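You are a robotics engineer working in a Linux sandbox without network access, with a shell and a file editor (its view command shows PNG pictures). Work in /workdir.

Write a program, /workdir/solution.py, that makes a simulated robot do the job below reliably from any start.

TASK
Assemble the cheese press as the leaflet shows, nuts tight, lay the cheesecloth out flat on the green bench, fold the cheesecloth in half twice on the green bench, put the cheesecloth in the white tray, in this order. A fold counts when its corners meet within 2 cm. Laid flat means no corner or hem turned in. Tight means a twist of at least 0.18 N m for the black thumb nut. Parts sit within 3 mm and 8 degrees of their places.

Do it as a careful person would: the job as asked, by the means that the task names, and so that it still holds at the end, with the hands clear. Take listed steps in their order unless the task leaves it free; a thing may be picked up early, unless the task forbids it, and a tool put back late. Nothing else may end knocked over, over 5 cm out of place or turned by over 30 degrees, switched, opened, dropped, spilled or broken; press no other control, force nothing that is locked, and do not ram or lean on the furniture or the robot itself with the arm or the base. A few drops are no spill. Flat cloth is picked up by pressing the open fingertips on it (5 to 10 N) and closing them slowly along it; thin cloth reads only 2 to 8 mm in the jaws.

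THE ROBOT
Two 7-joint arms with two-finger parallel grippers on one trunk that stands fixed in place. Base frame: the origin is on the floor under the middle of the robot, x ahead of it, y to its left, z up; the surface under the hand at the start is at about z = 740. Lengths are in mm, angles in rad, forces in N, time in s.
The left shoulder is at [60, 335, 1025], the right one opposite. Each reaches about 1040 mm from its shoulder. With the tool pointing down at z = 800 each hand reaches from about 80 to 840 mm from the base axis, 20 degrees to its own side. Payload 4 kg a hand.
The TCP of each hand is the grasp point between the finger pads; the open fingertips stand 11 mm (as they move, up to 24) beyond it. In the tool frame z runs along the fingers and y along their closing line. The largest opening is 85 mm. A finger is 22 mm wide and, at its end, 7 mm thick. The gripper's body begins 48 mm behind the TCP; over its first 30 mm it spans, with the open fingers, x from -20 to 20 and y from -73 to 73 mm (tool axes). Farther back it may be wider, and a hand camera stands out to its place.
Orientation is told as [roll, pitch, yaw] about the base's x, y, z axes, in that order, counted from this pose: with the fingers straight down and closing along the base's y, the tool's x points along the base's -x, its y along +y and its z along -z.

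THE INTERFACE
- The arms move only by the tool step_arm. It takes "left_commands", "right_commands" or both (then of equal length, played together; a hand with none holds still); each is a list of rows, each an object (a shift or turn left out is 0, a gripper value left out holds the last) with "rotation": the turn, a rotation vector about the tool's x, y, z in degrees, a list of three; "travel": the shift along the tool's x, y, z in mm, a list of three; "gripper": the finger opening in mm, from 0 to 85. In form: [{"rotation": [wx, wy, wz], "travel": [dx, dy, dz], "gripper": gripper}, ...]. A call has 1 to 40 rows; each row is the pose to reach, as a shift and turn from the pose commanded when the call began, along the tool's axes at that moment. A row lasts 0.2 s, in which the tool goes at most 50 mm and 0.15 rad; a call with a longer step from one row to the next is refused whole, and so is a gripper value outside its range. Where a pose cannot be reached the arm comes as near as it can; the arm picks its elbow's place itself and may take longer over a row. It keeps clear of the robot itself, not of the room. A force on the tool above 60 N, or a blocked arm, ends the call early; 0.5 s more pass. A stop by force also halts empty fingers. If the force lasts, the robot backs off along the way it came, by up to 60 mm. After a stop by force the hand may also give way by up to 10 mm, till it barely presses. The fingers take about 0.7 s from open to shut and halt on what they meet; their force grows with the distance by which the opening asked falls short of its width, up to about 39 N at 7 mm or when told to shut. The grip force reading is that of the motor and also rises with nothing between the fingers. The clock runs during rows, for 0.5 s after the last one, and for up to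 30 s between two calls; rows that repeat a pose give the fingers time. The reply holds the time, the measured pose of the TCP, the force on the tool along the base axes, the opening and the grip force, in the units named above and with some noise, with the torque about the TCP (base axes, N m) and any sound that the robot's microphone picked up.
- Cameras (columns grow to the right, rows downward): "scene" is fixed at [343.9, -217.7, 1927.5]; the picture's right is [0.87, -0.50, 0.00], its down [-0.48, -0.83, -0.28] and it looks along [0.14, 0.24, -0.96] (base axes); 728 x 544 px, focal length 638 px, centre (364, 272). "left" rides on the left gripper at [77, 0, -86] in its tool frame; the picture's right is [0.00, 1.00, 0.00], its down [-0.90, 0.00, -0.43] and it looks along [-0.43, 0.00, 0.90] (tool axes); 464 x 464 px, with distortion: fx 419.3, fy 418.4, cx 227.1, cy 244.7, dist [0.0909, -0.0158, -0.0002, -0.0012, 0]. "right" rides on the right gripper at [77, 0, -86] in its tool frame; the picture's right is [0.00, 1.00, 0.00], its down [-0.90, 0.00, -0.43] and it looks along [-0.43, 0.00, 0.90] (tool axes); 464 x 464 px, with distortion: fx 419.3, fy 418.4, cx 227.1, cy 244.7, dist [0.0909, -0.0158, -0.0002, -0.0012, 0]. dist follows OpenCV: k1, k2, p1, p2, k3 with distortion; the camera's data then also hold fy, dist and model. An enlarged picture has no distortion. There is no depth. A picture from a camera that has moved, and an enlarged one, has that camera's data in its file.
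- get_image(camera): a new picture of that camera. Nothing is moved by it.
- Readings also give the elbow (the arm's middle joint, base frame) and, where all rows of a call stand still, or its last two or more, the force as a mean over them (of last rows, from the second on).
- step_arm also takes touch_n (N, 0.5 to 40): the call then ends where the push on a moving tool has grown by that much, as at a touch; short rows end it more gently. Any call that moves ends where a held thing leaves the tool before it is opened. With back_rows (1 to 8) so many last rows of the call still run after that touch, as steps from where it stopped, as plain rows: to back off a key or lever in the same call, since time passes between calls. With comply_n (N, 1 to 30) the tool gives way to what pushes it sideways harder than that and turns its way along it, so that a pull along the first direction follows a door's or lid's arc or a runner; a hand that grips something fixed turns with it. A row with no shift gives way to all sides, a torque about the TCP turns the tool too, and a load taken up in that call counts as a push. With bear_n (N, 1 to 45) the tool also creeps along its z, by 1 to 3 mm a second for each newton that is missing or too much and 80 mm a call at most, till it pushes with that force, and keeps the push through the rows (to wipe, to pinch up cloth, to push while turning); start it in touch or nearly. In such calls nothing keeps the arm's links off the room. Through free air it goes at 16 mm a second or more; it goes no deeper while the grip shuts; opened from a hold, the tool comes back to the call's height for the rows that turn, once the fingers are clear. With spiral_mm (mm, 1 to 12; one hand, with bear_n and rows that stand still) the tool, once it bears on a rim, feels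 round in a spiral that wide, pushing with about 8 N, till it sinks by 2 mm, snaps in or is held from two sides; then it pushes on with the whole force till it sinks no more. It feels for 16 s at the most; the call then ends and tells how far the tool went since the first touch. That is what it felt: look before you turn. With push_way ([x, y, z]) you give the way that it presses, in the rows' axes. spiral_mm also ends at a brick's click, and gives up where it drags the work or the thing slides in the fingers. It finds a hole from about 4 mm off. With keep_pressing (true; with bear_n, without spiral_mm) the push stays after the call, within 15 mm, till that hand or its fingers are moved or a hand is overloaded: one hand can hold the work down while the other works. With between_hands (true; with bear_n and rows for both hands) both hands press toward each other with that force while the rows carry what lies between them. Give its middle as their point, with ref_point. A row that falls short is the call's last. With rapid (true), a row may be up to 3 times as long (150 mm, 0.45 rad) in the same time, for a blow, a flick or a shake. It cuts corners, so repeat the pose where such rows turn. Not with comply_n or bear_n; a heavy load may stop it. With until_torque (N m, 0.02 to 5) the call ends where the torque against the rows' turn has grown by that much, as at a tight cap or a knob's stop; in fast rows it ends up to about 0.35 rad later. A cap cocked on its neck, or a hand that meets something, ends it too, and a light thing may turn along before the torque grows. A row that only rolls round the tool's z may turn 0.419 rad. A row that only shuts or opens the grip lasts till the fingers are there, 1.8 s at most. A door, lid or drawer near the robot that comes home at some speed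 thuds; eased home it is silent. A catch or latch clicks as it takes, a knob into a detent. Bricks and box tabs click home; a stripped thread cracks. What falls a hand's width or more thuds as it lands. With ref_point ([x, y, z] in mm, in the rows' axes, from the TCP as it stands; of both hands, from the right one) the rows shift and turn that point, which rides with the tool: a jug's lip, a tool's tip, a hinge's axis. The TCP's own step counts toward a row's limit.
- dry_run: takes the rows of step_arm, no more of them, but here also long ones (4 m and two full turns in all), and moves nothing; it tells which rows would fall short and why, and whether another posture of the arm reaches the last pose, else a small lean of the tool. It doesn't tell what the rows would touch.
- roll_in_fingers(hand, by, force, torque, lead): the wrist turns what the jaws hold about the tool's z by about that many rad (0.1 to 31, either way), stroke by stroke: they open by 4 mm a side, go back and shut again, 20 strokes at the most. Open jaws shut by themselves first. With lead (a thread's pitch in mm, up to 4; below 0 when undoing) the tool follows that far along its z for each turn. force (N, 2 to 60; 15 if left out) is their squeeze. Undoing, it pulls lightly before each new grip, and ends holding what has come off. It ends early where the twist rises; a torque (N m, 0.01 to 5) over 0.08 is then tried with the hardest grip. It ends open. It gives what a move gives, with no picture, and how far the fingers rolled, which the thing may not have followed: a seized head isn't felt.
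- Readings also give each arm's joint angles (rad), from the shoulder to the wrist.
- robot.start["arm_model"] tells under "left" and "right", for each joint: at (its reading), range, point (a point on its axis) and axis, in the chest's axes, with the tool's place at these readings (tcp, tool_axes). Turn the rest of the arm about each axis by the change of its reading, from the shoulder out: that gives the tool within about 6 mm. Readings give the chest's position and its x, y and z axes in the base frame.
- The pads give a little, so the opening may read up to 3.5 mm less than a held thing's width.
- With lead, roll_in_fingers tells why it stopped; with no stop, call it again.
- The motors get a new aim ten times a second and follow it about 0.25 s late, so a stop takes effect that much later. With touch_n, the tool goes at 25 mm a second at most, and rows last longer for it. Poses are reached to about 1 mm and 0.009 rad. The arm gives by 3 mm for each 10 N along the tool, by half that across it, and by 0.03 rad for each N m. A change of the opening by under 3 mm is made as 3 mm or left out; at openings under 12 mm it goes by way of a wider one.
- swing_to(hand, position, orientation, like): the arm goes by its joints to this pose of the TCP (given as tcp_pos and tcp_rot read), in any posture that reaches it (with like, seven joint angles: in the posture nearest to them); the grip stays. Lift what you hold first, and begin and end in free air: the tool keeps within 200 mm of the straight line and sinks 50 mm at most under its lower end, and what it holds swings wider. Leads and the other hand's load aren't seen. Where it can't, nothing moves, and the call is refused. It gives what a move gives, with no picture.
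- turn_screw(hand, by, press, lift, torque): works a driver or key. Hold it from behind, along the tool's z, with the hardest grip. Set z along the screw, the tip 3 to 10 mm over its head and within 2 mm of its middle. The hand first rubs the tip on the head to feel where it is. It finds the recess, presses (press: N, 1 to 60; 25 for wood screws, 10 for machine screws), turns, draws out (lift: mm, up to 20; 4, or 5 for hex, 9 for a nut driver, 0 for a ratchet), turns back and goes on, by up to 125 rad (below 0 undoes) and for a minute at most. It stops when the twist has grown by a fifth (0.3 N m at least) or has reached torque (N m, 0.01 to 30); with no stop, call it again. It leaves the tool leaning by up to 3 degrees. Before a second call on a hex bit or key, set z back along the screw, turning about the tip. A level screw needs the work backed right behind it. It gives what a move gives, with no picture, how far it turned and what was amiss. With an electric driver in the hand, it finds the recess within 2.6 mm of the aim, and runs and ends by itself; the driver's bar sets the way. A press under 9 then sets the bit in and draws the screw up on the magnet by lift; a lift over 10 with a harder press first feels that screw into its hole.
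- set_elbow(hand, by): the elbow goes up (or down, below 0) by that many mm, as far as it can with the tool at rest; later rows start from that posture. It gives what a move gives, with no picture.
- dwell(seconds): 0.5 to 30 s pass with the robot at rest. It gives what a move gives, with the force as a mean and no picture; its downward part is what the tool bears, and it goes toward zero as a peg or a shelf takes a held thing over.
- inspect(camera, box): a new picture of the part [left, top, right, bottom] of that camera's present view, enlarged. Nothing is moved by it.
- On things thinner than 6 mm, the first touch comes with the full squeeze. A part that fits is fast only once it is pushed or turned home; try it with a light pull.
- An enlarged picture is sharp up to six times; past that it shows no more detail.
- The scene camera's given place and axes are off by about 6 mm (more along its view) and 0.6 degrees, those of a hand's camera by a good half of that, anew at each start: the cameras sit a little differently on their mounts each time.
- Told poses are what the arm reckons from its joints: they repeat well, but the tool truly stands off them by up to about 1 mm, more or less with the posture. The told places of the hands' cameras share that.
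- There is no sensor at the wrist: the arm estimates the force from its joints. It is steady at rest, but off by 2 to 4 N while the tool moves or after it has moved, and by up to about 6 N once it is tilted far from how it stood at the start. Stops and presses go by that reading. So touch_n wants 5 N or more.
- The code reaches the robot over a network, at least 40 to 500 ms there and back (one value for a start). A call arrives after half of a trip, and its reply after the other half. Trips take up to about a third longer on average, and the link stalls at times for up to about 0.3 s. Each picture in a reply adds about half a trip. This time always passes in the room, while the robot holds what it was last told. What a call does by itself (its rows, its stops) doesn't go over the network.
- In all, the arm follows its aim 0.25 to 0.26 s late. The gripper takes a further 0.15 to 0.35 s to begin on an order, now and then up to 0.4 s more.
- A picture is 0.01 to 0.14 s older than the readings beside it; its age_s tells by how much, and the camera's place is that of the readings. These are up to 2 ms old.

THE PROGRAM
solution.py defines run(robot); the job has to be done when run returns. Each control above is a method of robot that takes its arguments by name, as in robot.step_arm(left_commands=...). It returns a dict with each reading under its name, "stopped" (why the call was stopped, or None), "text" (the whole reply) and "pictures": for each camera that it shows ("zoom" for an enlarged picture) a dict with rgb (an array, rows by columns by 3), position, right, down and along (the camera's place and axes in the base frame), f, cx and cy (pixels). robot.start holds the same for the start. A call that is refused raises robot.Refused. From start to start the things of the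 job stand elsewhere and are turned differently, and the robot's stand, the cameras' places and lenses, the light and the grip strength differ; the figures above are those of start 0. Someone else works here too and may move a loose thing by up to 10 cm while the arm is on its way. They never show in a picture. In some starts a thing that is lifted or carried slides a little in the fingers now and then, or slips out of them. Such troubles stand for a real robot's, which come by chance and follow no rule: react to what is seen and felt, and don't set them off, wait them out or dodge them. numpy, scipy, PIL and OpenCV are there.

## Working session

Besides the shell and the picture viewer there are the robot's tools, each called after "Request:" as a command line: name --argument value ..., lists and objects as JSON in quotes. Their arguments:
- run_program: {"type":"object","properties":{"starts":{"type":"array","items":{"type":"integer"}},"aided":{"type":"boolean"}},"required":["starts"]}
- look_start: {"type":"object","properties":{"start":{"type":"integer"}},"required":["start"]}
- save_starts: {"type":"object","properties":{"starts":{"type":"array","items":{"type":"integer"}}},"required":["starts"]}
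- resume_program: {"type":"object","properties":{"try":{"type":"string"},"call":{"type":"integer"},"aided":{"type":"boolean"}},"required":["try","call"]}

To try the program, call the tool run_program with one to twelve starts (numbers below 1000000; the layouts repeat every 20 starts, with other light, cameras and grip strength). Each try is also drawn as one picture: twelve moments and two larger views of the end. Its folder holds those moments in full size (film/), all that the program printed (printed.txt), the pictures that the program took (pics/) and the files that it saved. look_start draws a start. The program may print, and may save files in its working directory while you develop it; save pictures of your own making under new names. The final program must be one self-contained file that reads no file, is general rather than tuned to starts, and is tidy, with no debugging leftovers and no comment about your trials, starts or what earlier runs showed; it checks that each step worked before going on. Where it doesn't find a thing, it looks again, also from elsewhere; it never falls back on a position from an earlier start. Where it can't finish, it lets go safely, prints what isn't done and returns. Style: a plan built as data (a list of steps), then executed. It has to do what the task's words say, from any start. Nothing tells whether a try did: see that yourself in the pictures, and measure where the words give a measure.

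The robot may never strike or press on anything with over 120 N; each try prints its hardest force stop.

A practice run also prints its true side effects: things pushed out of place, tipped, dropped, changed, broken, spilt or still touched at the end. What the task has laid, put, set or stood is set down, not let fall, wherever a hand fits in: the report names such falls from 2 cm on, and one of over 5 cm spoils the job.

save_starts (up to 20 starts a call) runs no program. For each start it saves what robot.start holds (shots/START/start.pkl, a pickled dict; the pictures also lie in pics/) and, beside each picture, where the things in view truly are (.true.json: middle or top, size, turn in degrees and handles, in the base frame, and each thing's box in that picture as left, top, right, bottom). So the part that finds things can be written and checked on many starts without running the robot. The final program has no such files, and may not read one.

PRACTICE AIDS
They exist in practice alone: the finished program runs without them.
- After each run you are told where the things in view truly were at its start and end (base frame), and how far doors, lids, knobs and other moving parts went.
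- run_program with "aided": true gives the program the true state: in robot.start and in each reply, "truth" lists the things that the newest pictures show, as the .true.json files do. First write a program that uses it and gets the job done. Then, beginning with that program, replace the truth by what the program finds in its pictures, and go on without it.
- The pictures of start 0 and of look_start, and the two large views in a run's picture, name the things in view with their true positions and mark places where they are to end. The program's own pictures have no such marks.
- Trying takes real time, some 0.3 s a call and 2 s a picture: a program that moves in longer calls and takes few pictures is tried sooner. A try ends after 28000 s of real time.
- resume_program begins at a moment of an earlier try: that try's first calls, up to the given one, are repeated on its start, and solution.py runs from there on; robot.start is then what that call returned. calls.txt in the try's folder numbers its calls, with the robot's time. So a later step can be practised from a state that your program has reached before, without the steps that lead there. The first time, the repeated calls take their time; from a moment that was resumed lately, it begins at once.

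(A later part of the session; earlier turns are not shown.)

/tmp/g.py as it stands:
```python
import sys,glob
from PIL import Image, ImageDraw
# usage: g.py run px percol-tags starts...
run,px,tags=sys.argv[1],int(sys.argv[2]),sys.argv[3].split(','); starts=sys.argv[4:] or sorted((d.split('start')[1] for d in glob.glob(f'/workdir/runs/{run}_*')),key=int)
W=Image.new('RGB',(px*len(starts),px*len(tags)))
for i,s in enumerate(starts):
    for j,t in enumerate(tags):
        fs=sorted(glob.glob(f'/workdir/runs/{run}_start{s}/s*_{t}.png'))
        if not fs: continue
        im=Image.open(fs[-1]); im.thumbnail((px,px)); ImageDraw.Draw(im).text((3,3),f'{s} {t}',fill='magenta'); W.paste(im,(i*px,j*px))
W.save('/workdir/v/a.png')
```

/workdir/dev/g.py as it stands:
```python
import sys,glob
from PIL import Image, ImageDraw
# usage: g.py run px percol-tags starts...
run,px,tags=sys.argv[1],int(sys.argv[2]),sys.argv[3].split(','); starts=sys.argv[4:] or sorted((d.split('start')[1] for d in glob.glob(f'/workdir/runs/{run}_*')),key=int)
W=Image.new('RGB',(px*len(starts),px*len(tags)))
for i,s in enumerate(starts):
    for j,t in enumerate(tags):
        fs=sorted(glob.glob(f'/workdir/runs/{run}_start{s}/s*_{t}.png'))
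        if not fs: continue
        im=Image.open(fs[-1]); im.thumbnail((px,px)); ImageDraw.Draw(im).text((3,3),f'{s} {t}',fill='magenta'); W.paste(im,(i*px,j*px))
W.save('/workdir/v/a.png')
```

```bash
cd /workdir; cat dev/40_press.py
```

```text
# ---------------------------------------------------------------- the press: finding things

@dataclass(eq=False)
class Part:
    """A part of the press and how it is handled. Heights are counted from its underside.

    The fingers close on width, aside from its axis, with their tips at the height tips. In the base's frame
    it meets its guide at the height mouth and ends at the height seat. It may hang askew in the hand by slack.
    """
    kind: Kind
    width: float
    aside: float
    tips: float
    mouth: float
    seat: float
    slack: float
    footprint: tuple

    @property
    def opening(self):
        return self.width + 20


HOOP_PART = Part(HOOP, width=4.3, aside=41, tips=29, mouth=29, seat=23, slack=0.06, footprint=((0, 55),))
FOLLOWER_PART = Part(FOLLOWER, width=32, aside=0, tips=45, mouth=75, seat=29, slack=0.06, footprint=((0, 50),))
BAR_PART = Part(BAR, width=30, aside=0, tips=2, mouth=ROD_TOP, seat=99, slack=0.11,
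                footprint=((-80, 25), (-45, 25), (0, 42), (45, 25), (80, 25)))
NUT_PART = Part(NUT, width=32, aside=0, tips=5, mouth=ROD_TOP, seat=124, slack=0.12, footprint=((0, 42),))
NUT_RUN = 36.0
NUT_PITCH = 1.25
NUT_TORQUE = 0.35
PRESS_AREA = vec(520, 200, BENCH), 420


def over(point, height, yaw=None):
    """The left hand's pose above a point."""
    yaw = easy_yaw("left", point) if yaw is None else yaw
    return within_reach("left", Pose(at_height(point, height), yaw))


def look_from(job, pose, **options):
    job.arms.travel("left", pose, **options)
    return job.look("left")


def with_press(job, view):
    """Tells the view which parts already stand on the base."""
    view.blockers += [(part.kind.shape, job.base @ Frame(vec(x, 0, part.seat))) for part, x in job.fitted]
    return view


def sight_base(job, view, slack=1.0):
    """Corrects the base's place by this picture. Returns whether it shows the base there."""
    frame = fit([view], BASE.shape, job.base, vec(slack, slack, 0.1, 1e-4, 1e-4, slack / 120), (4 + 3 * slack, 5, 4, 3, 2, 2))
    choices = [(frame, agreement([view], BASE.shape, frame) + 0.05)]
    if choices[0][1] < 0.55:
        choices.append(find_nearby(view, BASE, job.base, 25))
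    frame, rating = max(choices, key=lambda choice: choice[1])
    if rating > 0.5:
        job.base = Frame(at_height(frame.p, BENCH), about_z(frame.yaw))
    return rating > 0.5


def find_base(job):
    """Finds the base from afar and then from above. The first time, this also calibrates the cameras."""
    for seen in find_from_afar(job.survey(), BASE, *PRESS_AREA)[:2]:
        centre = easy_yaw("left", seen.p)
        view = look_from(job, over(seen.p + along(centre) * -20, 965))
        view.blockers += [(part.kind.shape, seen @ Frame(vec(x, 0, part.seat))) for part, x in job.fitted]
        frame, rating = find_nearby(view, BASE, seen, 45)
        if rating < 0.35:
            continue
        if job.base is None:
            views = [view] + [look_from(job, over(frame.p - along(yaw) * 20, height, yaw), height=945)
                              for yaw, height in ((centre + 2.1, 945), (centre - 2.1, 965))]
            frame = fit(views, BASE.shape, frame, vec(8, 8, 0.3, 1e-3, 1e-3, 0.1), (14, 10, 6, 4, 3, 2, 2), job.mounts["left"])
            if agreement(views, BASE.shape, frame) < 0.55:
                job.mounts["left"][:] = 0
                continue
            job.add_landmark(seen.place(UP * 23), frame.place(UP * 23))
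        elif wrap(frame.yaw - job.base.yaw) ** 2 > (PI / 2) ** 2:
            frame = frame @ Frame(np.zeros(3), about_z(PI))
        job.base = frame
        return
    raise Trouble("the base was not found")


def inspect_press(job, x=0.0):
    """A picture of the press from above the place x, with the base's place checked."""
    for _ in range(2):
        spot = job.base.place(vec(x, 0, 0))
        yaw = nearest_yaw(job.base.yaw + PI / 2, easy_yaw("left", spot), PI)
        view = with_press(job, look_from(job, over(spot + along(yaw) * -15, 960, yaw), height=950))
        if sight_base(job, view, slack=3.0):
            return view
        find_base(job)
    raise Trouble("the base cannot be made out")


def rods_of(base):
    return [base.place(vec(x, 0, 0)) for x in (-ROD_X, ROD_X)]


def bring_in_reach(job):
    """Slides the bare base, held by its round boss, till the left hand can stand upright over both rods."""
    def range_of(base):
        return max(norm((rod - shoulder("left"))[:2]) for rod in rods_of(base))

    if range_of(job.base) < 688:
        return
    arms = job.arms
    away = at_height(job.base.p - shoulder("left"), 0)
    shift = unit(away) * min(0.0, 666 - norm(away))
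    for turn in np.linspace(0, wrap(heading(away) + PI / 2 - job.base.yaw, PI), 13):
        if range_of(Frame(job.base.p + shift, about_z(job.base.yaw + turn))) < 676:
            break
    yaw = nearest_yaw(job.base.yaw + PI / 4, easy_yaw("left", job.base.p) - turn / 2, PI / 2)
    grasp = within_reach("left", Pose(job.base.p + UP * (23 + fingertip(85)), yaw))
    arms.travel("left", within_reach("left", grasp.shifted(UP * 130)), grip=85)
    arms.move("left", grasp.shifted(UP * 15), speed=100)
    arms.lower("left", grasp.p[2] - 3)
    arms.move("left", arms.aim["left"].shifted(UP * (fingertip(76) - fingertip(85) + 0.7)), grip=85)
    arms.grip("left", 0)
    if arms.gap("left") > 70:
        arms.move("left", Pose(arms.aim["left"].p + shift, yaw + turn, grasp.lean), speed=40)
    arms.grip("left", 85)
    arms.move("left", within_reach("left", arms.aim["left"].shifted(UP * 140)), speed=120)
    find_base(job)
    if range_of(job.base) > 692:
        raise Trouble("the base is still out of reach")


def elbow_room(job, pose, opening):
    """The least distance of the hand from the base's rods, and of its fingers from the loose nuts."""
    def flat(points):
        return pose.frame.local(np.array([at_height(point, pose.p[2]) for point in points]).reshape(-1, 3))[:, :2]

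    hand = [((77, 0), 34), ((0, 0), 48), ((0, 48), 30), ((0, -48), 30)]
    room = [norm(rod - centre) - radius for rod in flat(rods_of(job.base)) for centre, radius in hand]
    nuts = [nut for nut in flat([nut.p for nut in job.loose_nuts]) if norm(nut) > 22]
    return min(room + [norm(nut - (0, side * (opening / 2 + 4))) - 24 for nut in nuts for side in (-1, 1)])


def grasp_for(job, part, frame):
    """The pose in which the left hand takes a part that lies at frame."""
    axis, easy, lean = frame.R[:, 2], easy_yaw("left", frame.p), np.zeros(3)
    if part.kind.period:
        choices = [(frame.yaw + turn, shift) for turn in (0, PI) for shift in (0, -30, 30)]
        lean = swing(UP, axis) * 0.4 * (frame.tilt > part.slack)
    elif frame.tilt > part.slack:
        choices = [(heading(axis) + turn, 0) for turn in (0, PI)]
    else:
        choices = [(easy + turn * PI / 6, 0) for turn in range(-4, 5)]
    rated = []
    for yaw, shift in choices:
        pinched = frame.place(vec(shift, 0, part.tips + 6)) + along(yaw + PI / 2) * part.aside
        pose = Pose(pinched + turned(lean) @ UP * (fingertip(part.width) - 6), nearest_yaw(yaw, easy), lean)
        twist = abs(pose.yaw - easy)
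        rated.append((min(elbow_room(job, pose, part.opening), 6) - twist - 0.2 * abs(shift) - 100 * (twist > 2.6), pose))
    return within_reach("left", max(rated, key=lambda item: item[0])[1])


def home_in(job, part, guess):
    """Follows a part with the hand's camera till the hand stands over its grasp. Returns its frame, or None."""
    frame, last = guess, None
    for looks in range(4):
        grasp = grasp_for(job, part, frame)
        if looks and norm((grasp.p - last.p)[:2]) < 8 and abs(grasp.yaw - last.yaw) < 0.25:
            return frame
        if looks == 3:
            return None
        height = grasp.p[2] + 45 + part.kind.spread
        view = look_from(job, over(grasp.p - along(grasp.yaw) * 0.2 * part.kind.spread, height, grasp.yaw),
                         height=height if looks else TRAVEL_Z, grip=85)
        frame, rating = find_nearby(view, part.kind, frame, 30)
        if rating < 0.5:
            return None
        last = grasp


def find_part(job, part):
    """Finds a loose part and leaves the left hand above it."""
    def loose(kind):
        found = find_from_afar(job.overview, kind, *PRESS_AREA)
        taken = [job.scene.pixels(job.base.place(vec(x, 0, other.seat + other.kind.shape.face))) for other, x in job.fitted]
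        return [frame for frame in found
                if all(norm(job.scene.pixels(frame.place(UP * kind.shape.face)) - pixel) > 9 for pixel in taken)]

    job.survey()
    job.loose_nuts = loose(NUT)[:2]
    for seen in loose(part.kind)[:4]:
        frame = home_in(job, part, seen)
        if frame is not None:
            top = UP * part.kind.shape.face
            if frame.tilt < part.slack and norm((frame.p - seen.p)[:2]) < 12:
                job.add_landmark(job.scene.on_level(job.scene.pixels(seen.place(top)), frame.place(top)[2]), frame.place(top))
            return frame
    raise Trouble(f"no loose {part.kind.name} was found")


# ---------------------------------------------------------------- the press: putting parts in place

def take(job, part, frame):
    """Picks the part up, and notes where it sits in the tool's frame."""
    arms = job.arms
    grasp = grasp_for(job, part, frame)
    arms.move("left", grasp.shifted(UP * 45), grasp.shifted(UP * 30), grip=part.opening)
    short = arms.lower("left", grasp.p[2])
    if short > 9:
        raise Trouble(f"something is in the way of the fingers at the {part.kind.name}")
    if short > 1.5:
        arms.move("left", arms.aim["left"].shifted(UP * 2))
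    arms.grip("left", 0)
    if not part.width - 3.5 < arms.gap("left") < part.width + 7:
        raise Trouble(f"the fingers missed the {part.kind.name}")
    job.carried = part, arms.tool("left").inverse() @ frame
    if arms.move("left", arms.aim["left"].shifted(UP * 30), speed=80) or arms.gap("left") < part.width - 3.5:
        raise Trouble(f"the {part.kind.name} slipped")


def let_go(job, part):
    job.arms.grip("left", part.opening)
    job.carried = None
    job.arms.move("left", within_reach("left", job.arms.aim["left"].shifted(UP * 45)), speed=120)


def pose_for(held, target):
    """The left hand's pose that brings the part, held so, to target."""
    return Pose.of(target @ held.inverse(), easy_yaw("left", target.p))


def upright(held):
    """The frame of a round part, turned about its own axis so that its x lies along the tool's."""
    axis = held.R[:, 2]
    ahead = unit(vec(-1, 0, 0) + axis * axis[0])
    return Frame(held.p, np.column_stack([ahead, np.cross(axis, ahead), axis]))


def set_down(job):
    """Stands the carried part on a free spot of the bench. Returns about where it is then."""
    part, held = job.carried
    spot = job.free_spot(part.footprint)
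    yaw = nearest_yaw(spot.yaw, easy_yaw("left", spot.p), PI)
    held = upright(held)
    level = pose_for(held, Frame(spot.p, about_z(yaw)))
    pose = Pose(level.p, yaw, level.lean * min(1.0, 0.2 / max(norm(level.lean), 0.2)))
    pose = within_reach("left", pose.shifted(spot.p - (pose.frame @ held).p))
    job.arms.travel("left", pose.shifted(UP * 22))
    job.arms.lower("left", pose.p[2] - 4, touch=6)
    let_go(job, part)
    return Frame(spot.p, about_z(yaw))


def fetch(job, part, frame=None):
    """Gets the part square into the hand. One that lies tilted or awkwardly is first stood on the bench."""
    for _ in range(3):
        frame = frame or find_part(job, part)
        take(job, part, frame)
        if job.carried[1].tilt < part.slack:
            return
        frame = home_in(job, part, set_down(job))
    raise Trouble(f"the {part.kind.name} does not lie level")


def sight_held(job, view):
    """Measures how the carried part sits in the hand now."""
    part, held = job.carried
    tool = job.arms.tool("left")
    tilt = 0.015 if part is NUT_PART else 0.05
    doubt = vec(2, 2, 1.5, tilt, tilt, 0.02 if part.kind.period else 1e-3)
    frames = [fit([view], part.kind.shape, tool @ Frame(held.p + vec(x, 0, z), held.R), doubt, (12, 9, 6, 4, 3, 2, 2))
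              for x, z in ((0, 0), (3, 0), (-3, 0), (0, 4))]
    ratings = [agreement([view], part.kind.shape, frame) - 0.005 * norm(tool.local(frame.p) - held.p) for frame in frames]
    frame = frames[int(np.argmax(ratings))]
    job.carried = part, upright(tool.inverse() @ frame)
    view.blockers.append((part.kind.shape, frame))
    if max(ratings) < 0.35 or job.carried[1].tilt > 2 * part.slack:
        raise Trouble(f"the {part.kind.name} has shifted in the fingers")


def insert(job, part, x):
    """Lowers the carried part onto its seat at the place x along the base, and lets go."""
    arms = job.arms

    def pose_at(height):
        place = job.base.place(vec(x, 0, height))
        yaw = nearest_yaw(job.base.yaw + (PI / 2 if part is NUT_PART else 0), easy_yaw("left", place), PI)
        return pose_for(upright(job.carried[1]), Frame(place, about_z(yaw)))

    for attempt in range(2):
        view = look_from(job, within_reach("left", pose_at(part.mouth + 25)), height=pose_at(ROD_TOP + 25).p[2])
        sight_held(job, view)
        if sight_base(job, with_press(job, view)):
            break
        if attempt:
            raise Trouble("the base cannot be made out")
        find_base(job)
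    arms.settle("left", pose_at(part.mouth + 5))
    floor, speed = pose_at(part.seat).p[2] - 4, 10 if part is NUT_PART else 25
    short = arms.lower("left", floor, speed=speed)
    if short > 7.5:
        arms.play({"left": [arms.aim["left"]] * 2}, bear_n=10, spiral_mm=3)
        short = arms.lower("left", floor, touch=9, speed=speed)
    if part is NUT_PART:
        sight_held(job, job.look("left"))
        short = (arms.tool("left") @ job.carried[1]).p[2] - (BENCH + part.seat - 4)
    if short > 14:
        arms.move("left", pose_at(part.mouth + 10), speed=60)
        raise Trouble(f"the {part.kind.name} does not go in")
    job.fitted.append((part, x))
    let_go(job, part)


def check_seat(job, part, x):
    """Looks at the part's seat. Returns the part's frame if it lies askew there, and whether it sits right."""
    view = inspect_press(job, x)
    view.blockers.pop(1 + job.fitted.index((part, x)))
    seat, shape = job.base @ Frame(vec(x, 0, part.seat)), part.kind.shape
    doubt = vec(1.5, 1.5, 2, 0.01, 0.01, 0.01 if part.kind.period else 1e-3)
    if part is NUT_PART:
        frames = [fit([view], shape, Frame(seat.p + UP * rise), doubt) for rise in (-7, 0, 7)]
        return None, max(agreement([view], shape, frame) for frame in frames) > 0.5
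    level = fit([view], shape, seat, doubt)
    frame, rating = find_nearby(view, part.kind, seat, 25)
    if agreement([view], shape, level) > max(0.45, rating - 0.06):
        frame = level
    elif rating < 0.57:
        return None, False
    off = seat.local(frame.p)
    return frame, norm(off[:2]) < 2.7 and abs(off[2]) < 3.5 and frame.tilt < 0.06


def install(job, part, x=0.0):
    """Puts a part on the press and checks that it sits there. One left askew on its seat is put in anew."""
    frame = None
    for _ in range(3):
        if (part, x) not in job.fitted:
            fetch(job, part, frame)
            insert(job, part, x)
        frame, seated = check_seat(job, part, x)
        if seated:
            return
        job.fitted.remove((part, x))
    raise Trouble(f"the {part.kind.name} does not sit right")


# ---------------------------------------------------------------- the press: the nuts

def steady_base(job):
    """Holds the base down with the right hand's fingertips, so that it cannot turn with a nut."""
    arms = job.arms
    inspect_press(job)
    corners = [job.base.place(vec(x, y, 23)) for x in (-84, 84) for y in (-46, 46)]
    spot = min(corners, key=lambda corner: norm(corner - shoulder("right")))
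    back = unit(at_height(shoulder("right") - spot, 0))
    pose = Pose(spot + back * 15.6 + UP * 21.6, easy_yaw("right", spot), 1.05 * np.cross(UP, back))
    arms.move("left", within_reach("left", arms.aim["left"].at(1010)))
    arms.travel("right", pose.shifted(back * 70 + UP * 70), grip=0)
    arms.move("right", pose.shifted(UP * 12), pose.shifted(UP * 3), speed=100)
    arms.press_down({"right": [arms.aim["right"]] * 6}, 25, keep_pressing=True)
    if norm(arms.tool("right").p - pose.p) > 9:
        raise Trouble("the right hand did not come to rest on the base")


def release_base(job):
    arms = job.arms
    arms.resync("right")
    lifted = arms.aim["right"].shifted(UP * 12)
    arms.move("right", lifted, lifted.shifted(UP * 20 - 90 * lifted.frame.R[:, 2]), speed=100)


def turn_nut(job, x):
    """Screws a nut some way down its rod. Returns whether it has come tight on the bar."""
    arms = job.arms
    sunk = min(job.wound[x], NUT_RUN) * NUT_PITCH / (2 * PI)
    grasp = job.base.place(vec(x, 0, NUT_PART.seat - sunk + NUT_PART.tips + fingertip(NUT_PART.width)))
    arms.travel("left", Pose(grasp + UP * 35, easy_yaw("left", grasp)), height=940, grip=NUT_PART.opening - 8)
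    arms.settle("left", Pose(grasp, easy_yaw("left", grasp)))
    reply = arms.call("roll_in_fingers", hand="left", by=float(np.clip(NUT_RUN - job.wound[x], 5, 15)),
                      torque=NUT_TORQUE, lead=NUT_PITCH)
    arms.resync("left")
    let_go(job, NUT_PART)
    if "nothing" in (reply["stopped"] or ""):
        raise Trouble("the fingers missed the nut")
    job.wound[x] += reply["fingers rolled"]
    return "torque asked for" in (reply["stopped"] or "") and job.wound[x] > NUT_RUN - 12


def tighten_nuts(job):
    """Screws the two nuts down by turns, so that the bar stays level, till both are tight."""
    steady_base(job)
    tight = [False]
    for x in (-ROD_X, ROD_X) * 8:
        tight.append(turn_nut(job, x))
        if all(tight[-2:]):
            release_base(job)
            if not all(check_seat(job, NUT_PART, x)[1] for x in job.wound):
                raise Trouble("a nut is not on its rod")
            return
    raise Trouble("the nuts do not come tight")
```

```bash
cd /workdir; cat dev/cs5.sh; cat dev/cl4.py; cat /tmp/w.py; ls -d tries/* 2>/dev/null | tail -3; ls | head -30
```

```text
#!/bin/bash
for d in $(ls -d /workdir/runs/$1* | sort -V); do echo "## $(basename $d) $(cat $d/log.txt | grep -v '^ L\|^ *q \|: *$\|stops so far[^|]*$\|^ tray' | grep -v "${3:-^NONE}" | cut -c1-${2:-100}| tr '\n' ';' | sed 's/, /,/g; s/  */ /g; s/approached as far as the arm can//g') $(grep -A12 Traceback $d/printed.txt | tail -4)"; done
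LAST=[None]
_call2=Arms.call
def _keepreply(self,name,**k):
    r=_call2(self,name,**k)
    if r.get('pictures') and 'truth' in r: LAST[0]=r
    return r
Arms.call=_keepreply
def truecorners():
    c=thing(LAST[0],'cheesecloth') if LAST[0] else None; return np.array(c[0]['own_corners']) if c else np.zeros((4,3))
def spreadof(K): return '%d/%d'%tuple(round(max(norm((a-b)[:n]) for a in K for b in K)) for n in(2,3))
def I(v): return np.rint(v).astype(int).tolist()
def zs(job,tag,cam='right'):
    r=job.arms.call('get_image',camera=cam); _k[0]+=1; Image.fromarray(r['pictures'][cam]['rgb']).save(f's{_k[0]:02d}_{tag}.png')
    pickle.dump((r['pictures'][cam],job.arms.tool(cam).p,job.arms.tool(cam).R,job.arms.gap(cam),job.mounts[cam],truecorners()),open(f's{_k[0]:02d}_{tag}.pkl','wb'))
import sys
def caller(n=2):
    f=sys._getframe(n); return f.f_code.co_name
CNT={}
TAG=['']
_zoom=Job.zoom
def _z(self,*a):
    v=_zoom(self,*a); _k[0]+=1; Image.fromarray(v.rgb).save(f's{_k[0]:02d}_z{TAG[0]}.png')
    pickle.dump((LAST[0] and LAST[0]['pictures'].get('zoom'),self.mounts['scene'],truecorners()),open(f's{_k[0]:02d}_z{TAG[0]}.pkl','wb')); return v
Job.zoom=_z
_see=see_cloth
SH=[None]
def see_cloth(job,closely=False):
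    who=caller(); CNT[who]=CNT.get(who,0)+1
    t={('fold_once',1):'F0',('fold_once',2):'F1',('fold_again',2):'F2',('put_in_tray',2):'T'}.get((who,CNT[who]),''); TAG[0]=t
    s=_see(job,closely); K=truecorners(); SH[0]=s
    L=s.frame.local(K); c=thing(LAST[0],'cheesecloth') if LAST[0] else None
    if t=='F0': print('F0',I(s.size),'K',*[I(l[:2]) for l in L],c and c[0]['lies_open'])
    if t=='F1': print('F1',I(s.size),'miss',I((K[0]-K[3])@s.frame.R),I((K[1]-K[2])@s.frame.R),'gap',I([s.corner_gap(c) for c in s.corners[2:]]))
    if t in('F2','T'):
        D=(K-K.mean(0))@s.frame.R; print(t,I(s.size),'SPREAD',spreadof(K),'x',I(D[:,0]),'y',I(D[:,1]),'z',I(K[:,2]-740))
    return s
_att=attempt
def attempt(job,name,action,*a):
    CNT.clear(); return _att(job,name,action,*a)
_ch=check_holding
def check_holding(job):
    print(' g',*[job.arms.gap(h) for h in job.pinched_at]); _ch(job)
def probe(job,tag):
    zs(job,tag,'right'); D=SH[0].frame.local(truecorners())
    print(' ',tag,'x',I(D[:,0]),'y',I(D[:,1]),'z',I(D[:,2]+3))
_se=corner_shift
def corner_shift(job,known,outward):
    r=_se(job,known,outward); print(' se',I(r@SH[0].frame.R)[:2]); return r
_oa=open_along
def open_along(job,*a):
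    if caller()=='fold_again': probe(job,'down')
    _oa(job,*a)
_sm=smooth_end
def smooth_end(job,*a):
    probe(job,'off'); _sm(job,*a)
_lf=Lane.find
def _find(self,job):
    r=_lf(self,job); print(' L',I(r[0].p[:2]),round(math.degrees(r[0].yaw)),round(r[1])); return r
Lane.find=_find
import sys,glob,pickle; sys.path.insert(0,'/tmp')
from lib import *
I=lambda v:np.rint(v).astype(int).tolist()
for d in sorted(glob.glob('runs/06[34]_*')):
    g=lambda p:sorted(glob.glob(d+'/*'+p+'.pkl'))
    if not g('zF2'): continue
    pic,m,K=pickle.load(open(g('zF1')[-1],'rb')); s=Sheet.of(cloth_outline(View(pic,m)))
    out=[]
    for t in('zF1','down','off','zF2'):
        K=pickle.load(open(g(t)[-1],'rb'))[-1]; L=s.frame.local(K); out.append(f"{t} x{I(L[:,0])} y{I(L[:,1])}")
    print(d[5:],*out[1:])
__pycache__
dev
pics
runs
shots
solution.py
start0
v
```

```bash
cd /workdir; dev/cs5.sh 064 150 | head -70; cat dev/aid.py
```

```text
## 064_start18  g 2.6 2.6; g 1.9 1.9;F0 [310,308] K [160,-157] [162,156] [-156,145] [-151,-164] 0.98; g 2.6 1.9; g 2.6 1.9; #89 step_arm: right hand out of reach,: row 4 (row 4: joint 6 at its end (1 is at the shoulder); short by 24.0 mm a;F1 [157,315] miss [1,1,-4] [2,0,-1] gap [0,0];fold the cloth in half: forced; g 2.9 2.6; g 2.9 2.6;lay the cloth out flat: the cloth does not lie flat; g 2.6 1.6; g 1.9 1.6;F0 [310,309] K [161,-156] [154,151] [-151,141] [-150,-166] 0.96; g 1.9 1.9; g 1.9 1.9; #197 step_arm: left hand out of reach,: row 4 (row 4: joint 6 at its end (1 is at the shoulder); short by 7.0 mm an;F1 [158,316] miss [-3,6,-3] [2,4,1] gap [0,9]; se [2,-5]; g 7.0 6.1; g 3.2 3.5; se [6,-3]; down x [-66,-57,-58,-61] y [119,155,152,118] z [6,6,6,10]; off x [-67,-63,-64,-59] y [139,159,155,182] z [22,2,4,18];F2 [158,150] SPREAD 11/30 x [-3,1,0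,3] y [5,-3,-6,4] z [31,2,3,16]; g 3.2; g 2.6; g 2.6;T [158,157] SPREAD 25/30 x [-5,2,-4,7] y [3,-1,-12,10] z [21,6,6,23];Done: the press is assembled and the folded cloth lies in the tray.; 
## 064_start19  g 3.9 2.0; g 2.0 2.0;F0 [311,310] K [166,-158] [161,157] [-157,149] [-150,-161] 0.99; g 2.0 2.0; g 2.0 2.0;F1 [156,316] miss [-1,-5,-1] [0,-2,0] gap [0,0]; se [-7,0]; g 3.9 6.7; g 3.6 3.9; se [2,3]; down x [-71,-74,-74,-70] y [122,155,156,123] z [7,1,1,11]; off x [-70,-76,-76,-67] y [146,159,164,155] z [21,1,1,20];F2 [157,155] SPREAD 16/18 x [-1,-3,-2,6] y [2,-6,-2,7] z [7,1,1,10]; g 2.5; g 2.0; g 2.5;T [155,157] SPREAD 19/19 x [-7,1,1,5] y [-9,0,4,5] z [14,5,5,19];Done: the press is assembled and the folded cloth lies in the tray.; 
## 064_start22  g 2.3 1.7; g 2.3 1.7;F0 [310,309] K [161,-156] [161,156] [-157,147] [-150,-159] 0.98; g 2.0 2.0; g 2.0 2.0;F1 [155,317] miss [2,-1,0] [-1,-5,1] gap [0,0]; se [3,3]; g 5.9 4.0; g 2.6 3.6; se [5,-6]; down x [-64,-63,-63,-65] y [116,155,159,115] z [7,1,1,10]; off x [-66,-63,-62,-65] y [139,161,167,165] z [21,1,1,18];F2 [160,154] SPREAD 19/28 x [-4,1,2,1] y [-10,1,8,1] z [22,1,1,21]; g 7.3; g 2.6; g 2.6;T [159,149] SPREAD 15/23 x [-5,2,2,1] y [-9,3,5,1] z [23,5,5,23];Done: the press is assembled and the folded cloth lies in the tray.; 
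## 064_start25  g 1.6 1.6; g 1.6 1.6;F0 [310,309] K [165,-155] [163,158] [-155,146] [-145,-166] 0.99; g 2.0 2.0; g 2.0 1.6;F1 [156,315] miss [-4,0,-3] [1,1,0] gap [0,0];fold the cloth in half: forced; g 2.4 2.4; g 2.4 2.0;lay the cloth out flat: the cloth does not lie flat; g 4.0 2.8; g 2.0 2.8;lay the cloth out flat: the cloth does not lie flat; g 2.0 2.8; g 1.6 2.8;lay the cloth out flat: the cloth does not lie flat; g 1.6 4.4; g 1.6 2.4;lay the cloth out flat: the cloth does not lie flat; g 2.0 3.2; g 2.0 2.8;lay the cloth out flat: the cloth does not lie flat; g 2.0 2.4; g 1.6 2.4;lay the cloth out flat: the cloth does not lie flat;Not done: lay the cloth out flat; fold the cloth in half; fold the cloth in half again; put the tray back in its place; put the cloth in the tray; 
## 064_start26  g 1.6 1.6; g 1.6 1.6;F0 [311,313] K [160,-156] [162,155] [-158,150] [-150,-164] 0.99; g 2.0 1.6; g 2.0 1.6; #89 step_arm: left hand out of reach,: row 4 (row 4: joint 6 at its end (1 is at the shoulder); short by 13.0 mm an;F1 [157,317] miss [2,0,-1] [0,-2,0] gap [0,0];fold the cloth in half: forced; g 2.0 2.9; g 2.0 2.9;lay the cloth out flat: the cloth does not lie flat; g 2.0 2.0; g 1.6 2.0;F0 [313,311] K [165,-160] [163,156] [-156,147] [-148,-163] 1.0; g 2.0 2.0; g 2.0 2.0; #197 step_arm: right hand out of reach,: row 4 (row 4: joint 6 at its end (1 is at the shoulder); short by 15.0 mm ;F1 [157,319] miss [-7,-3,-5] [0,-3,0] gap [0,0]; se [-4,-4]; g 7.9 3.2; g 3.2 3.2; se [-2,-7]; down x [-75,-71,-75,-65] y [114,155,153,116] z [7,0,1,13]; off x [-76,-71,-74,-61] y [116,162,166,154] z [21,1,1,35]; !! swing_to was refused: it found no way there; nothing moved;F2 [157,151] SPREAD 38/46 x [-5,-5,-8,18] y [-11,-8,-1,19] z [28,1,1,1]; g 6.8; g 1.6; g 1.6;T [159,163] SPREAD 48/48 x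 [-12,0,-4,16] y [-11,-12,-4,28] z [21,5,5,18];Done: the press is assembled and the folded cloth lies in the tray.; 
## 064_start32  g 2.4 2.0; g 2.0 1.6;F0 [311,310] K [164,-158] [162,158] [-157,144] [-151,-162] 0.99; g 4.4 2.0; g 2.0 2.0;F1 [158,318] miss [-2,-4,-1] [1,-2,0] gap [0,0];fold the cloth in half: forced; g 4.0 1.6; g 2.0 1.6;lay the cloth out flat: the cloth does not lie flat; g 5.2 1.6; g 2.0 1.6;F0 [308,311] K [163,-158] [159,158] [-152,140] [-151,-162] 0.97; g 2.0 2.0; g 2.0 2.0;F1 [158,316] miss [-3,3,0] [5,9,0] gap [11,5]; se [0,-2]; g 2.8 5.6; g 2.8 3.6; se [24,-11]; down x [-49,-39,-41,-45] y [112,151,148,113] z [5,1,1,15]; off x [-47,-40,-41,-38] y [177,154,151,183] z [13,1,1,16];F2 [156,145] SPREAD 22/36 x [-9,5,3,0] y [9,-7,-9,7] z [29,1,1,16]; g 3.6; g 2.8; g 3.2;T [162,168] SPREAD 34/35 x [-13,5,7,0] y [12,-13,-16,17] z [13,5,6,18];Done: the press is assembled and the folded cloth lies in the tray.; 
## 064_start73  g 2.0 2.5; g 2.0 2.5;F0 [310,309] K [163,-155] [158,157] [-159,145] [-151,-160] 0.98; g 4.0 2.0; g 2.0 2.0;F1 [156,317] miss [0,-5,-1] [-1,-5,1] gap [0,0]; se [-3,-1]; g 8.5 11.2; g 2.5 10.5; se [2,-3]; down x [14,-75,-74,-62] y [5,145,151,115] z [6,1,1,10]; off x [18,-77,-78,-58] y [7,145,150,98] z [5,2,1,4];F2 [157,145] SPREAD 172/172 x [97,-35,-35,-27] y [-78,17,21,41] z [14,1,1,18]; g 12.0; g 3.2; g 4.5;T [156,141] SPREAD 148/149 x [84,-30,-27,-27] y [-72,23,23,26] z [16,5,6,27];Done: the press is assembled and the folded cloth lies in the tray.; 
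import pickle
from PIL import Image
np.set_printoptions(precision=1,suppress=True,linewidth=200)
def proj(c,P):
    d=np.asarray(P,float)-c['position']; z=d@c['along']
    return np.stack([c['cx']+c['f']*(d@c['right'])/z,c['cy']+c['f']*(d@c['down'])/z],-1)
def things(T):
    if isinstance(T,dict): T=T.get('scene',T)
    if isinstance(T,dict): T=T['things']
    return T
def thing(r,n):
    return [t for t in things(r['truth']) if t['name']==n]
_k=[0]
def snap(g,name,c,half=220,z=760):
    sc=g.robot.start['pictures']['scene'] if 'scene' in g.robot.start['pictures'] else SC[0]
    P=np.array([[c[0]+a*half,c[1]+b*half,z] for a in(-1,1) for b in(-1,1)]); u=proj(sc,P)
    box=np.clip([*u.min(0),*u.max(0)],0,[728,544,728,544])
    r=g.call('inspect',camera='scene',box=[int(x) for x in box])
    _k[0]+=1; Image.fromarray(r['pictures']['zoom']['rgb']).save(f's{_k[0]:02d}_{name}.png')
    return r
SC=[None]
def hsnap(g,name,h):
    r=g.call('get_image',camera=h)
    _k[0]+=1; Image.fromarray(r['pictures'][h]['rgb']).save(f's{_k[0]:02d}_{name}.png')
    return r
def state(g,tag,hands=HANDS):
    print(tag,'t',g.reading['time_s'],*[f"{h[0]}: {g.tool(h).p} F{g.force(h)} gap {g.gap(h)} grip {g.reading[h+'_grasp_force']}" for h in hands], g.reading['stopped'] or '')
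import os,re
def startno():
    m=re.search(r'start(\d+)',os.getcwd()); return int(m.group(1)) if m else -1
def cloth(r):
    c=thing(r,'cheesecloth')
    if not c: print('no cloth'); return None
    c=c[0]; print('   cloth',np.array(c['own_corners']).astype(int).tolist(),'top',c['top_z'],'open',c['lies_open']); return np.array(c['own_corners'])
import builtins
_log=open('log.txt','a')
def print(*a,**k):
    builtins.print(*a,file=_log,**k); _log.flush()
_call=Arms.call
def _logged(self,name,**k):
    try: r=_call(self,name,**k)
    except Trouble as e:
        print('  !!',e); raise
    self.ncall=getattr(self,'ncall',0)+1
    if 'left_tcp_pos' in r:
        extra=[l for l in r['text'].split('\n') if not re.match(r'(left_|right_|chest|time_s|(left|right) joints allow)',l)]
        extra=[l.split('; the commanded')[0] for l in extra if 'as much as was asked' not in l and 'amount asked' not in l and not l.startswith('picture')]
        if extra: print(f'  #{self.ncall} {name}:',' | '.join(extra)[:400])
        if any('short' in l for l in extra): print('     q',np.array(r['left_joint angles']).round(2).tolist(),np.array(r['right_joint angles']).round(2).tolist())
    return r
Arms.call=_logged
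```

```bash
cd /workdir; ls -la dev/flip_60_fold.txt dev/old*; sed -n '/def end_nips/,/def put_in_tray/p' dev/flip_60_fold.txt | head -90; grep -n '"""' dev/old*_60_fold.txt dev/main_c*.py dev/main_d*.py dev/main_k*.py dev/main_r*.py | cut -c1-200 | sort -t: -k3 -u | head -40
```

```text
-rw-r--r-- 1 agent agent  9732 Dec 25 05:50 dev/flip_60_fold.txt
-rw-r--r-- 1 agent agent 11230 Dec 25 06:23 dev/old058_50_cloth.txt
-rw-r--r-- 1 agent agent  8584 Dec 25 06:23 dev/old058_60_fold.txt
-rw-r--r-- 1 agent agent 10064 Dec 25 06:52 dev/old059_60_fold.txt
-rw-r--r-- 1 agent agent 12302 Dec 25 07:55 dev/old063_50_cloth.txt
-rw-r--r-- 1 agent agent  9997 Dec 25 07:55 dev/old063_60_fold.txt
-rw-r--r-- 1 agent agent 10008 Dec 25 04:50 dev/old2_50_cloth.txt
-rw-r--r-- 1 agent agent  9703 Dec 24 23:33 dev/old_50_cloth.py
-rw-r--r-- 1 agent agent  8012 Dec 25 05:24 dev/old_60_fold.txt
def end_nips(far, near, out):
    """The places for both hands at the end of the strip that has these corners."""
    inward = unit(near - far)
    return {"left": Nip(at_height(far + inward * 18, BENCH), out, -1, 0.2),
            "right": Nip(at_height(near - inward * 16, BENCH), out, -1, -0.28)}


def sight_end(job, lane, far, near):
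    """The corners of the strip's free end as the left hand's camera shows them, if that is about where they should be."""
    view = job.look("left")
    outline = cloth_outline(view, least=0.01)
    shape, tool = view.blockers[0]
    outline = outline[view.shows(view.pixels(outline), 3) & ~shape.hides(tool.local(outline), tool.local(view.camera.p))]
    local = Frame(far, about_z(heading(far - near))).local(outline)
    end = np.abs(local[:, 1] - 10) < 36
    if end.sum() < 40:
        return far, near
    corner = np.flatnonzero(end)[np.argmax((local[:, 0] + local[:, 1])[end])]
    edge = end & (np.abs(local[:, 0] - local[corner, 0] + 70) < 60) & (local[:, 1] > local[corner, 1] - 22)
    slope = np.polyfit(local[edge, 0], local[edge, 1], 1)[0] if edge.sum() > 40 else 0.0
    return outline[corner], outline[corner] + about_z(np.clip(slope, -0.12, 0.12)) @ (near - far)


def fold_again(job, flap=30, wipe="w", roll=0.5, drag=40, gap=46):
    """Takes the strip's left end, lays the strip down the other way up, and brings that end back onto the free one.

    So the ridge that the fingers have pinched ends upright, and can be wiped flat.
    """
    def line(y, z):
        return end_nips(*(lane.place(vec(x, y, 0)) for x in (width / 2, -width / 2)), lane.yaw + PI / 2), z

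    def at(y, z, roll=0.0):
        return posed(line(y, z)[0], up=z, roll=roll)

    sheet = see_cloth(job)
    width, length = sheet.size
    lane = find_lane(job, 90, 90, 112, STACK_SPOT)
    _, far, near, _ = sheet.corners
    held = scoop(job, end_nips(far, near, sheet.frame.yaw + PI / 2), 44, force=14, outside=5, thickness=1.0)
    hang, end = length - 34, length / 4
    carry(job, posed(held, up=20), posed(held, -10, 150), at(end + drag - 15, hang + 28), speed=170, rest=2)
    check_holding(job)
    carry(job, at(end + drag - 15, hang + 5), at(end + drag - hang + 55, 55), at(end - hang + 14, 46), speed=150)
    probe(job, "laid")
    carry(job, at(end - hang + 45, 60), at(-end - 20, 0.36 * hang), at(-end + 35, 0.36 * hang), at(end - 80, 52), speed=110, rest=1)
    check_holding(job)
    corners = [lane.place(vec(x, end, 3)) for x in (width / 2, -width / 2)]
    for back, up, lean in ((flap + 16, 26, 0.6 * roll), (flap, 8, roll)):
        corners = sight_end(job, lane, *corners)
        goals = {hand: nip.moved(-flap) for hand, nip in end_nips(*corners, heading(corners[0] - corners[1]) + PI / 2).items()}
        carry(job, posed(goals, flap - back, up, lean), speed=60, rest=1)
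    probe(job, "over")
    open_along(job, {hand: along(nip.out) for hand, nip in goals.items()}, gap)
    lift_off(job)
    probe(job, "off")
    if wipe == "w":
        behind = {hand: nip.moved(-16) for hand, nip in goals.items()}
        carry(job, {hand: nip.moved(up=40).opened(hand, 0) for hand, nip in behind.items()}, grip=0, rest=3)
        carry(job, *({hand: nip.moved(up=up).opened(hand, 0) for hand, nip in behind.items()} for up in (16, 10, 7)), speed=100)
        wipe_outward(job, behind, 0, 44)
    if wipe == "s":
        astride = {face: {hand: nip.moved(18 + face - 15) for hand, nip in goals.items()} for face in (8, -9)}
        carry(job, {hand: nip.moved(up=40).opened(hand, 30) for hand, nip in astride[8].items()}, grip=30, rest=2)
        carry(job, {hand: nip.moved(up=26).opened(hand, 30) for hand, nip in astride[8].items()}, speed=100, rest=1)
        carry(job, *({hand: nip.moved(up=up).opened(hand, 30) for hand, nip in astride[-9].items()} for up in (10, 7)), speed=60)
        wipe_outward(job, astride[-9], 30, 58)


def put_in_tray(job, opening=44, force=16, thickness=2.5, height=72):
dev/main_r2.py:2:    """Camera corrected with the true bottom corner."""
dev/old058_60_fold.txt:120:    """Carries the right end of the strip over onto its left end and smooths it down there."""
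dev/old059_60_fold.txt:18:    """Draws the tray along the bench, with the right hand's open fingers inside its leading wall."""
dev/old058_60_fold.txt:76:    """Hangs the cloth by its middle line, so that the halves fall together, and lays it down away from the robot."""
dev/old058_60_fold.txt:18:    """Hangs the cloth by its near corners and draws it along the bench. Returns where the hands let it go."""
dev/old063_60_fold.txt:137:    """How far from its known place the right hand's camera shows the cloth's corner that points outward."""
dev/old_60_fold.txt:17:    """Looks at the tray from afar and from near by, which calibrates the scene camera for that side of the bench."""
dev/old059_60_fold.txt:83:    """Presses near the far left and near right corners and slides them apart."""
dev/old058_60_fold.txt:54:    """Presses on the far left and near right corners and slides them apart."""
dev/old059_60_fold.txt:176:    """Presses the spine of the folded cloth flat, which draws the two halves into line."""
dev/old059_60_fold.txt:33:    """Slides the tray aside if the bench is too narrow for the cloth."""
dev/old058_60_fold.txt:149:    """Takes the folded cloth by its spine and draws it over the tray's rim, so that its layers trail in order."""
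dev/old058_60_fold.txt:106:    """The corners of the strip's left end as the right hand's camera shows them near their known places."""
dev/old058_60_fold.txt:99:    """The places for both hands at the end of the strip that has these corners."""
dev/old063_60_fold.txt:130:    """The places for both hands, back to back, at the end of the strip that has these corners."""
dev/old058_60_fold.txt:41:    """Wipes out the ridge that the hand has left at its corner, if the corner has not sprung out by itself."""
```

```bash
cd /workdir; python3 dev/g.py 064 300 down,off,zF2,zT 18 19 22 32; cat dev/mock.py | head -70
```

```text
import pickle,json,glob,sys,os,runpy,copy,numpy as np
from scipy.spatial.transform import Rotation as Rt
FD=np.diag([-1.,1,-1])
class Robot:
    class Refused(Exception): pass
    def __init__(s,n):
        s.start=pickle.load(open(f'/workdir/shots/{n}/start.pkl','rb'))
        T=json.load(open(sorted(glob.glob(f'/workdir/shots/{n}/pics/*scene*.true.json'))[0])); s.start['truth']=T if isinstance(T,list) else T['things']
        s.r={k:v for k,v in s.start.items() if k!='pictures'}; s.r['text']=''; s.r['stopped']=None; s.n=0
    def rep(s,**p): s.n+=1; return {**copy.deepcopy({k:v for k,v in s.r.items() if k!='arm_model'}),'pictures':p}
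    def step_arm(s,**k):
        for h in('left','right'):
            R=k.get(h+'_commands')
            if not R: continue
            assert len(R)<=40
            p=np.array(s.r[h+'_tcp_pos']); M=Rt.from_euler('xyz',s.r[h+'_tcp_rot']).as_matrix()@FD; lt=np.zeros(3); lr=Rt.identity()
            for r in R:
                t=np.array(r['travel']); q=Rt.from_rotvec(np.radians(r['rotation']))
                if np.linalg.norm(t-lt)>50.01 or (q*lr.inv()).magnitude()>.4191 or np.linalg.norm((q*lr.inv()).as_rotvec()[:2])>.1501: print('LONG ROW',h,t-lt,(q*lr.inv()).magnitude())
                lt,lr=t,q
                if 'gripper' in r: assert 0<=r['gripper']<=85; s.r[h+'_finger_gap']=max(3,r['gripper'])
            s.r[h+'_tcp_pos']=(p+M@lt).tolist(); s.r[h+'_tcp_rot']=Rt.from_matrix(M@lr.as_matrix()@FD).as_euler('xyz').tolist(); s.j(h)
        return s.rep()
    def j(s,h):
        sd=1 if h=='left' else -1; p=s.r[h+'_tcp_pos']; y=s.r[h+'_tcp_rot'][2]-np.pi-np.arctan2(p[1]-335*sd,p[0]-60)
        s.r[h+'_joint angles']=[0,.5,0,1.4,0,1.3,-sd*((y+np.pi)%(2*np.pi)-np.pi)]
    def swing_to(s,hand,position,orientation,like=None):
        s.r[hand+'_tcp_pos']=position; s.r[hand+'_tcp_rot']=orientation; s.j(hand); return s.rep()
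    def get_image(s,camera): return s.rep(**{camera:s.start['pictures']['scene']})
    def inspect(s,camera,box): return s.rep(zoom=s.start['pictures'][camera])
    def __getattr__(s,n): return lambda **k:s.rep()
for a in sys.argv[1:]:
    d=f'/tmp/mock_start{a}'; os.system(f'rm -rf {d}; mkdir {d}'); os.chdir(d); R=Robot(2)
    runpy.run_path('/workdir/solution.py')['run'](R)
    L=open('log.txt').read().strip().split('\n') if os.path.exists('log.txt') else ['']
    print(a,'calls',R.n,L[-1][:100])
```

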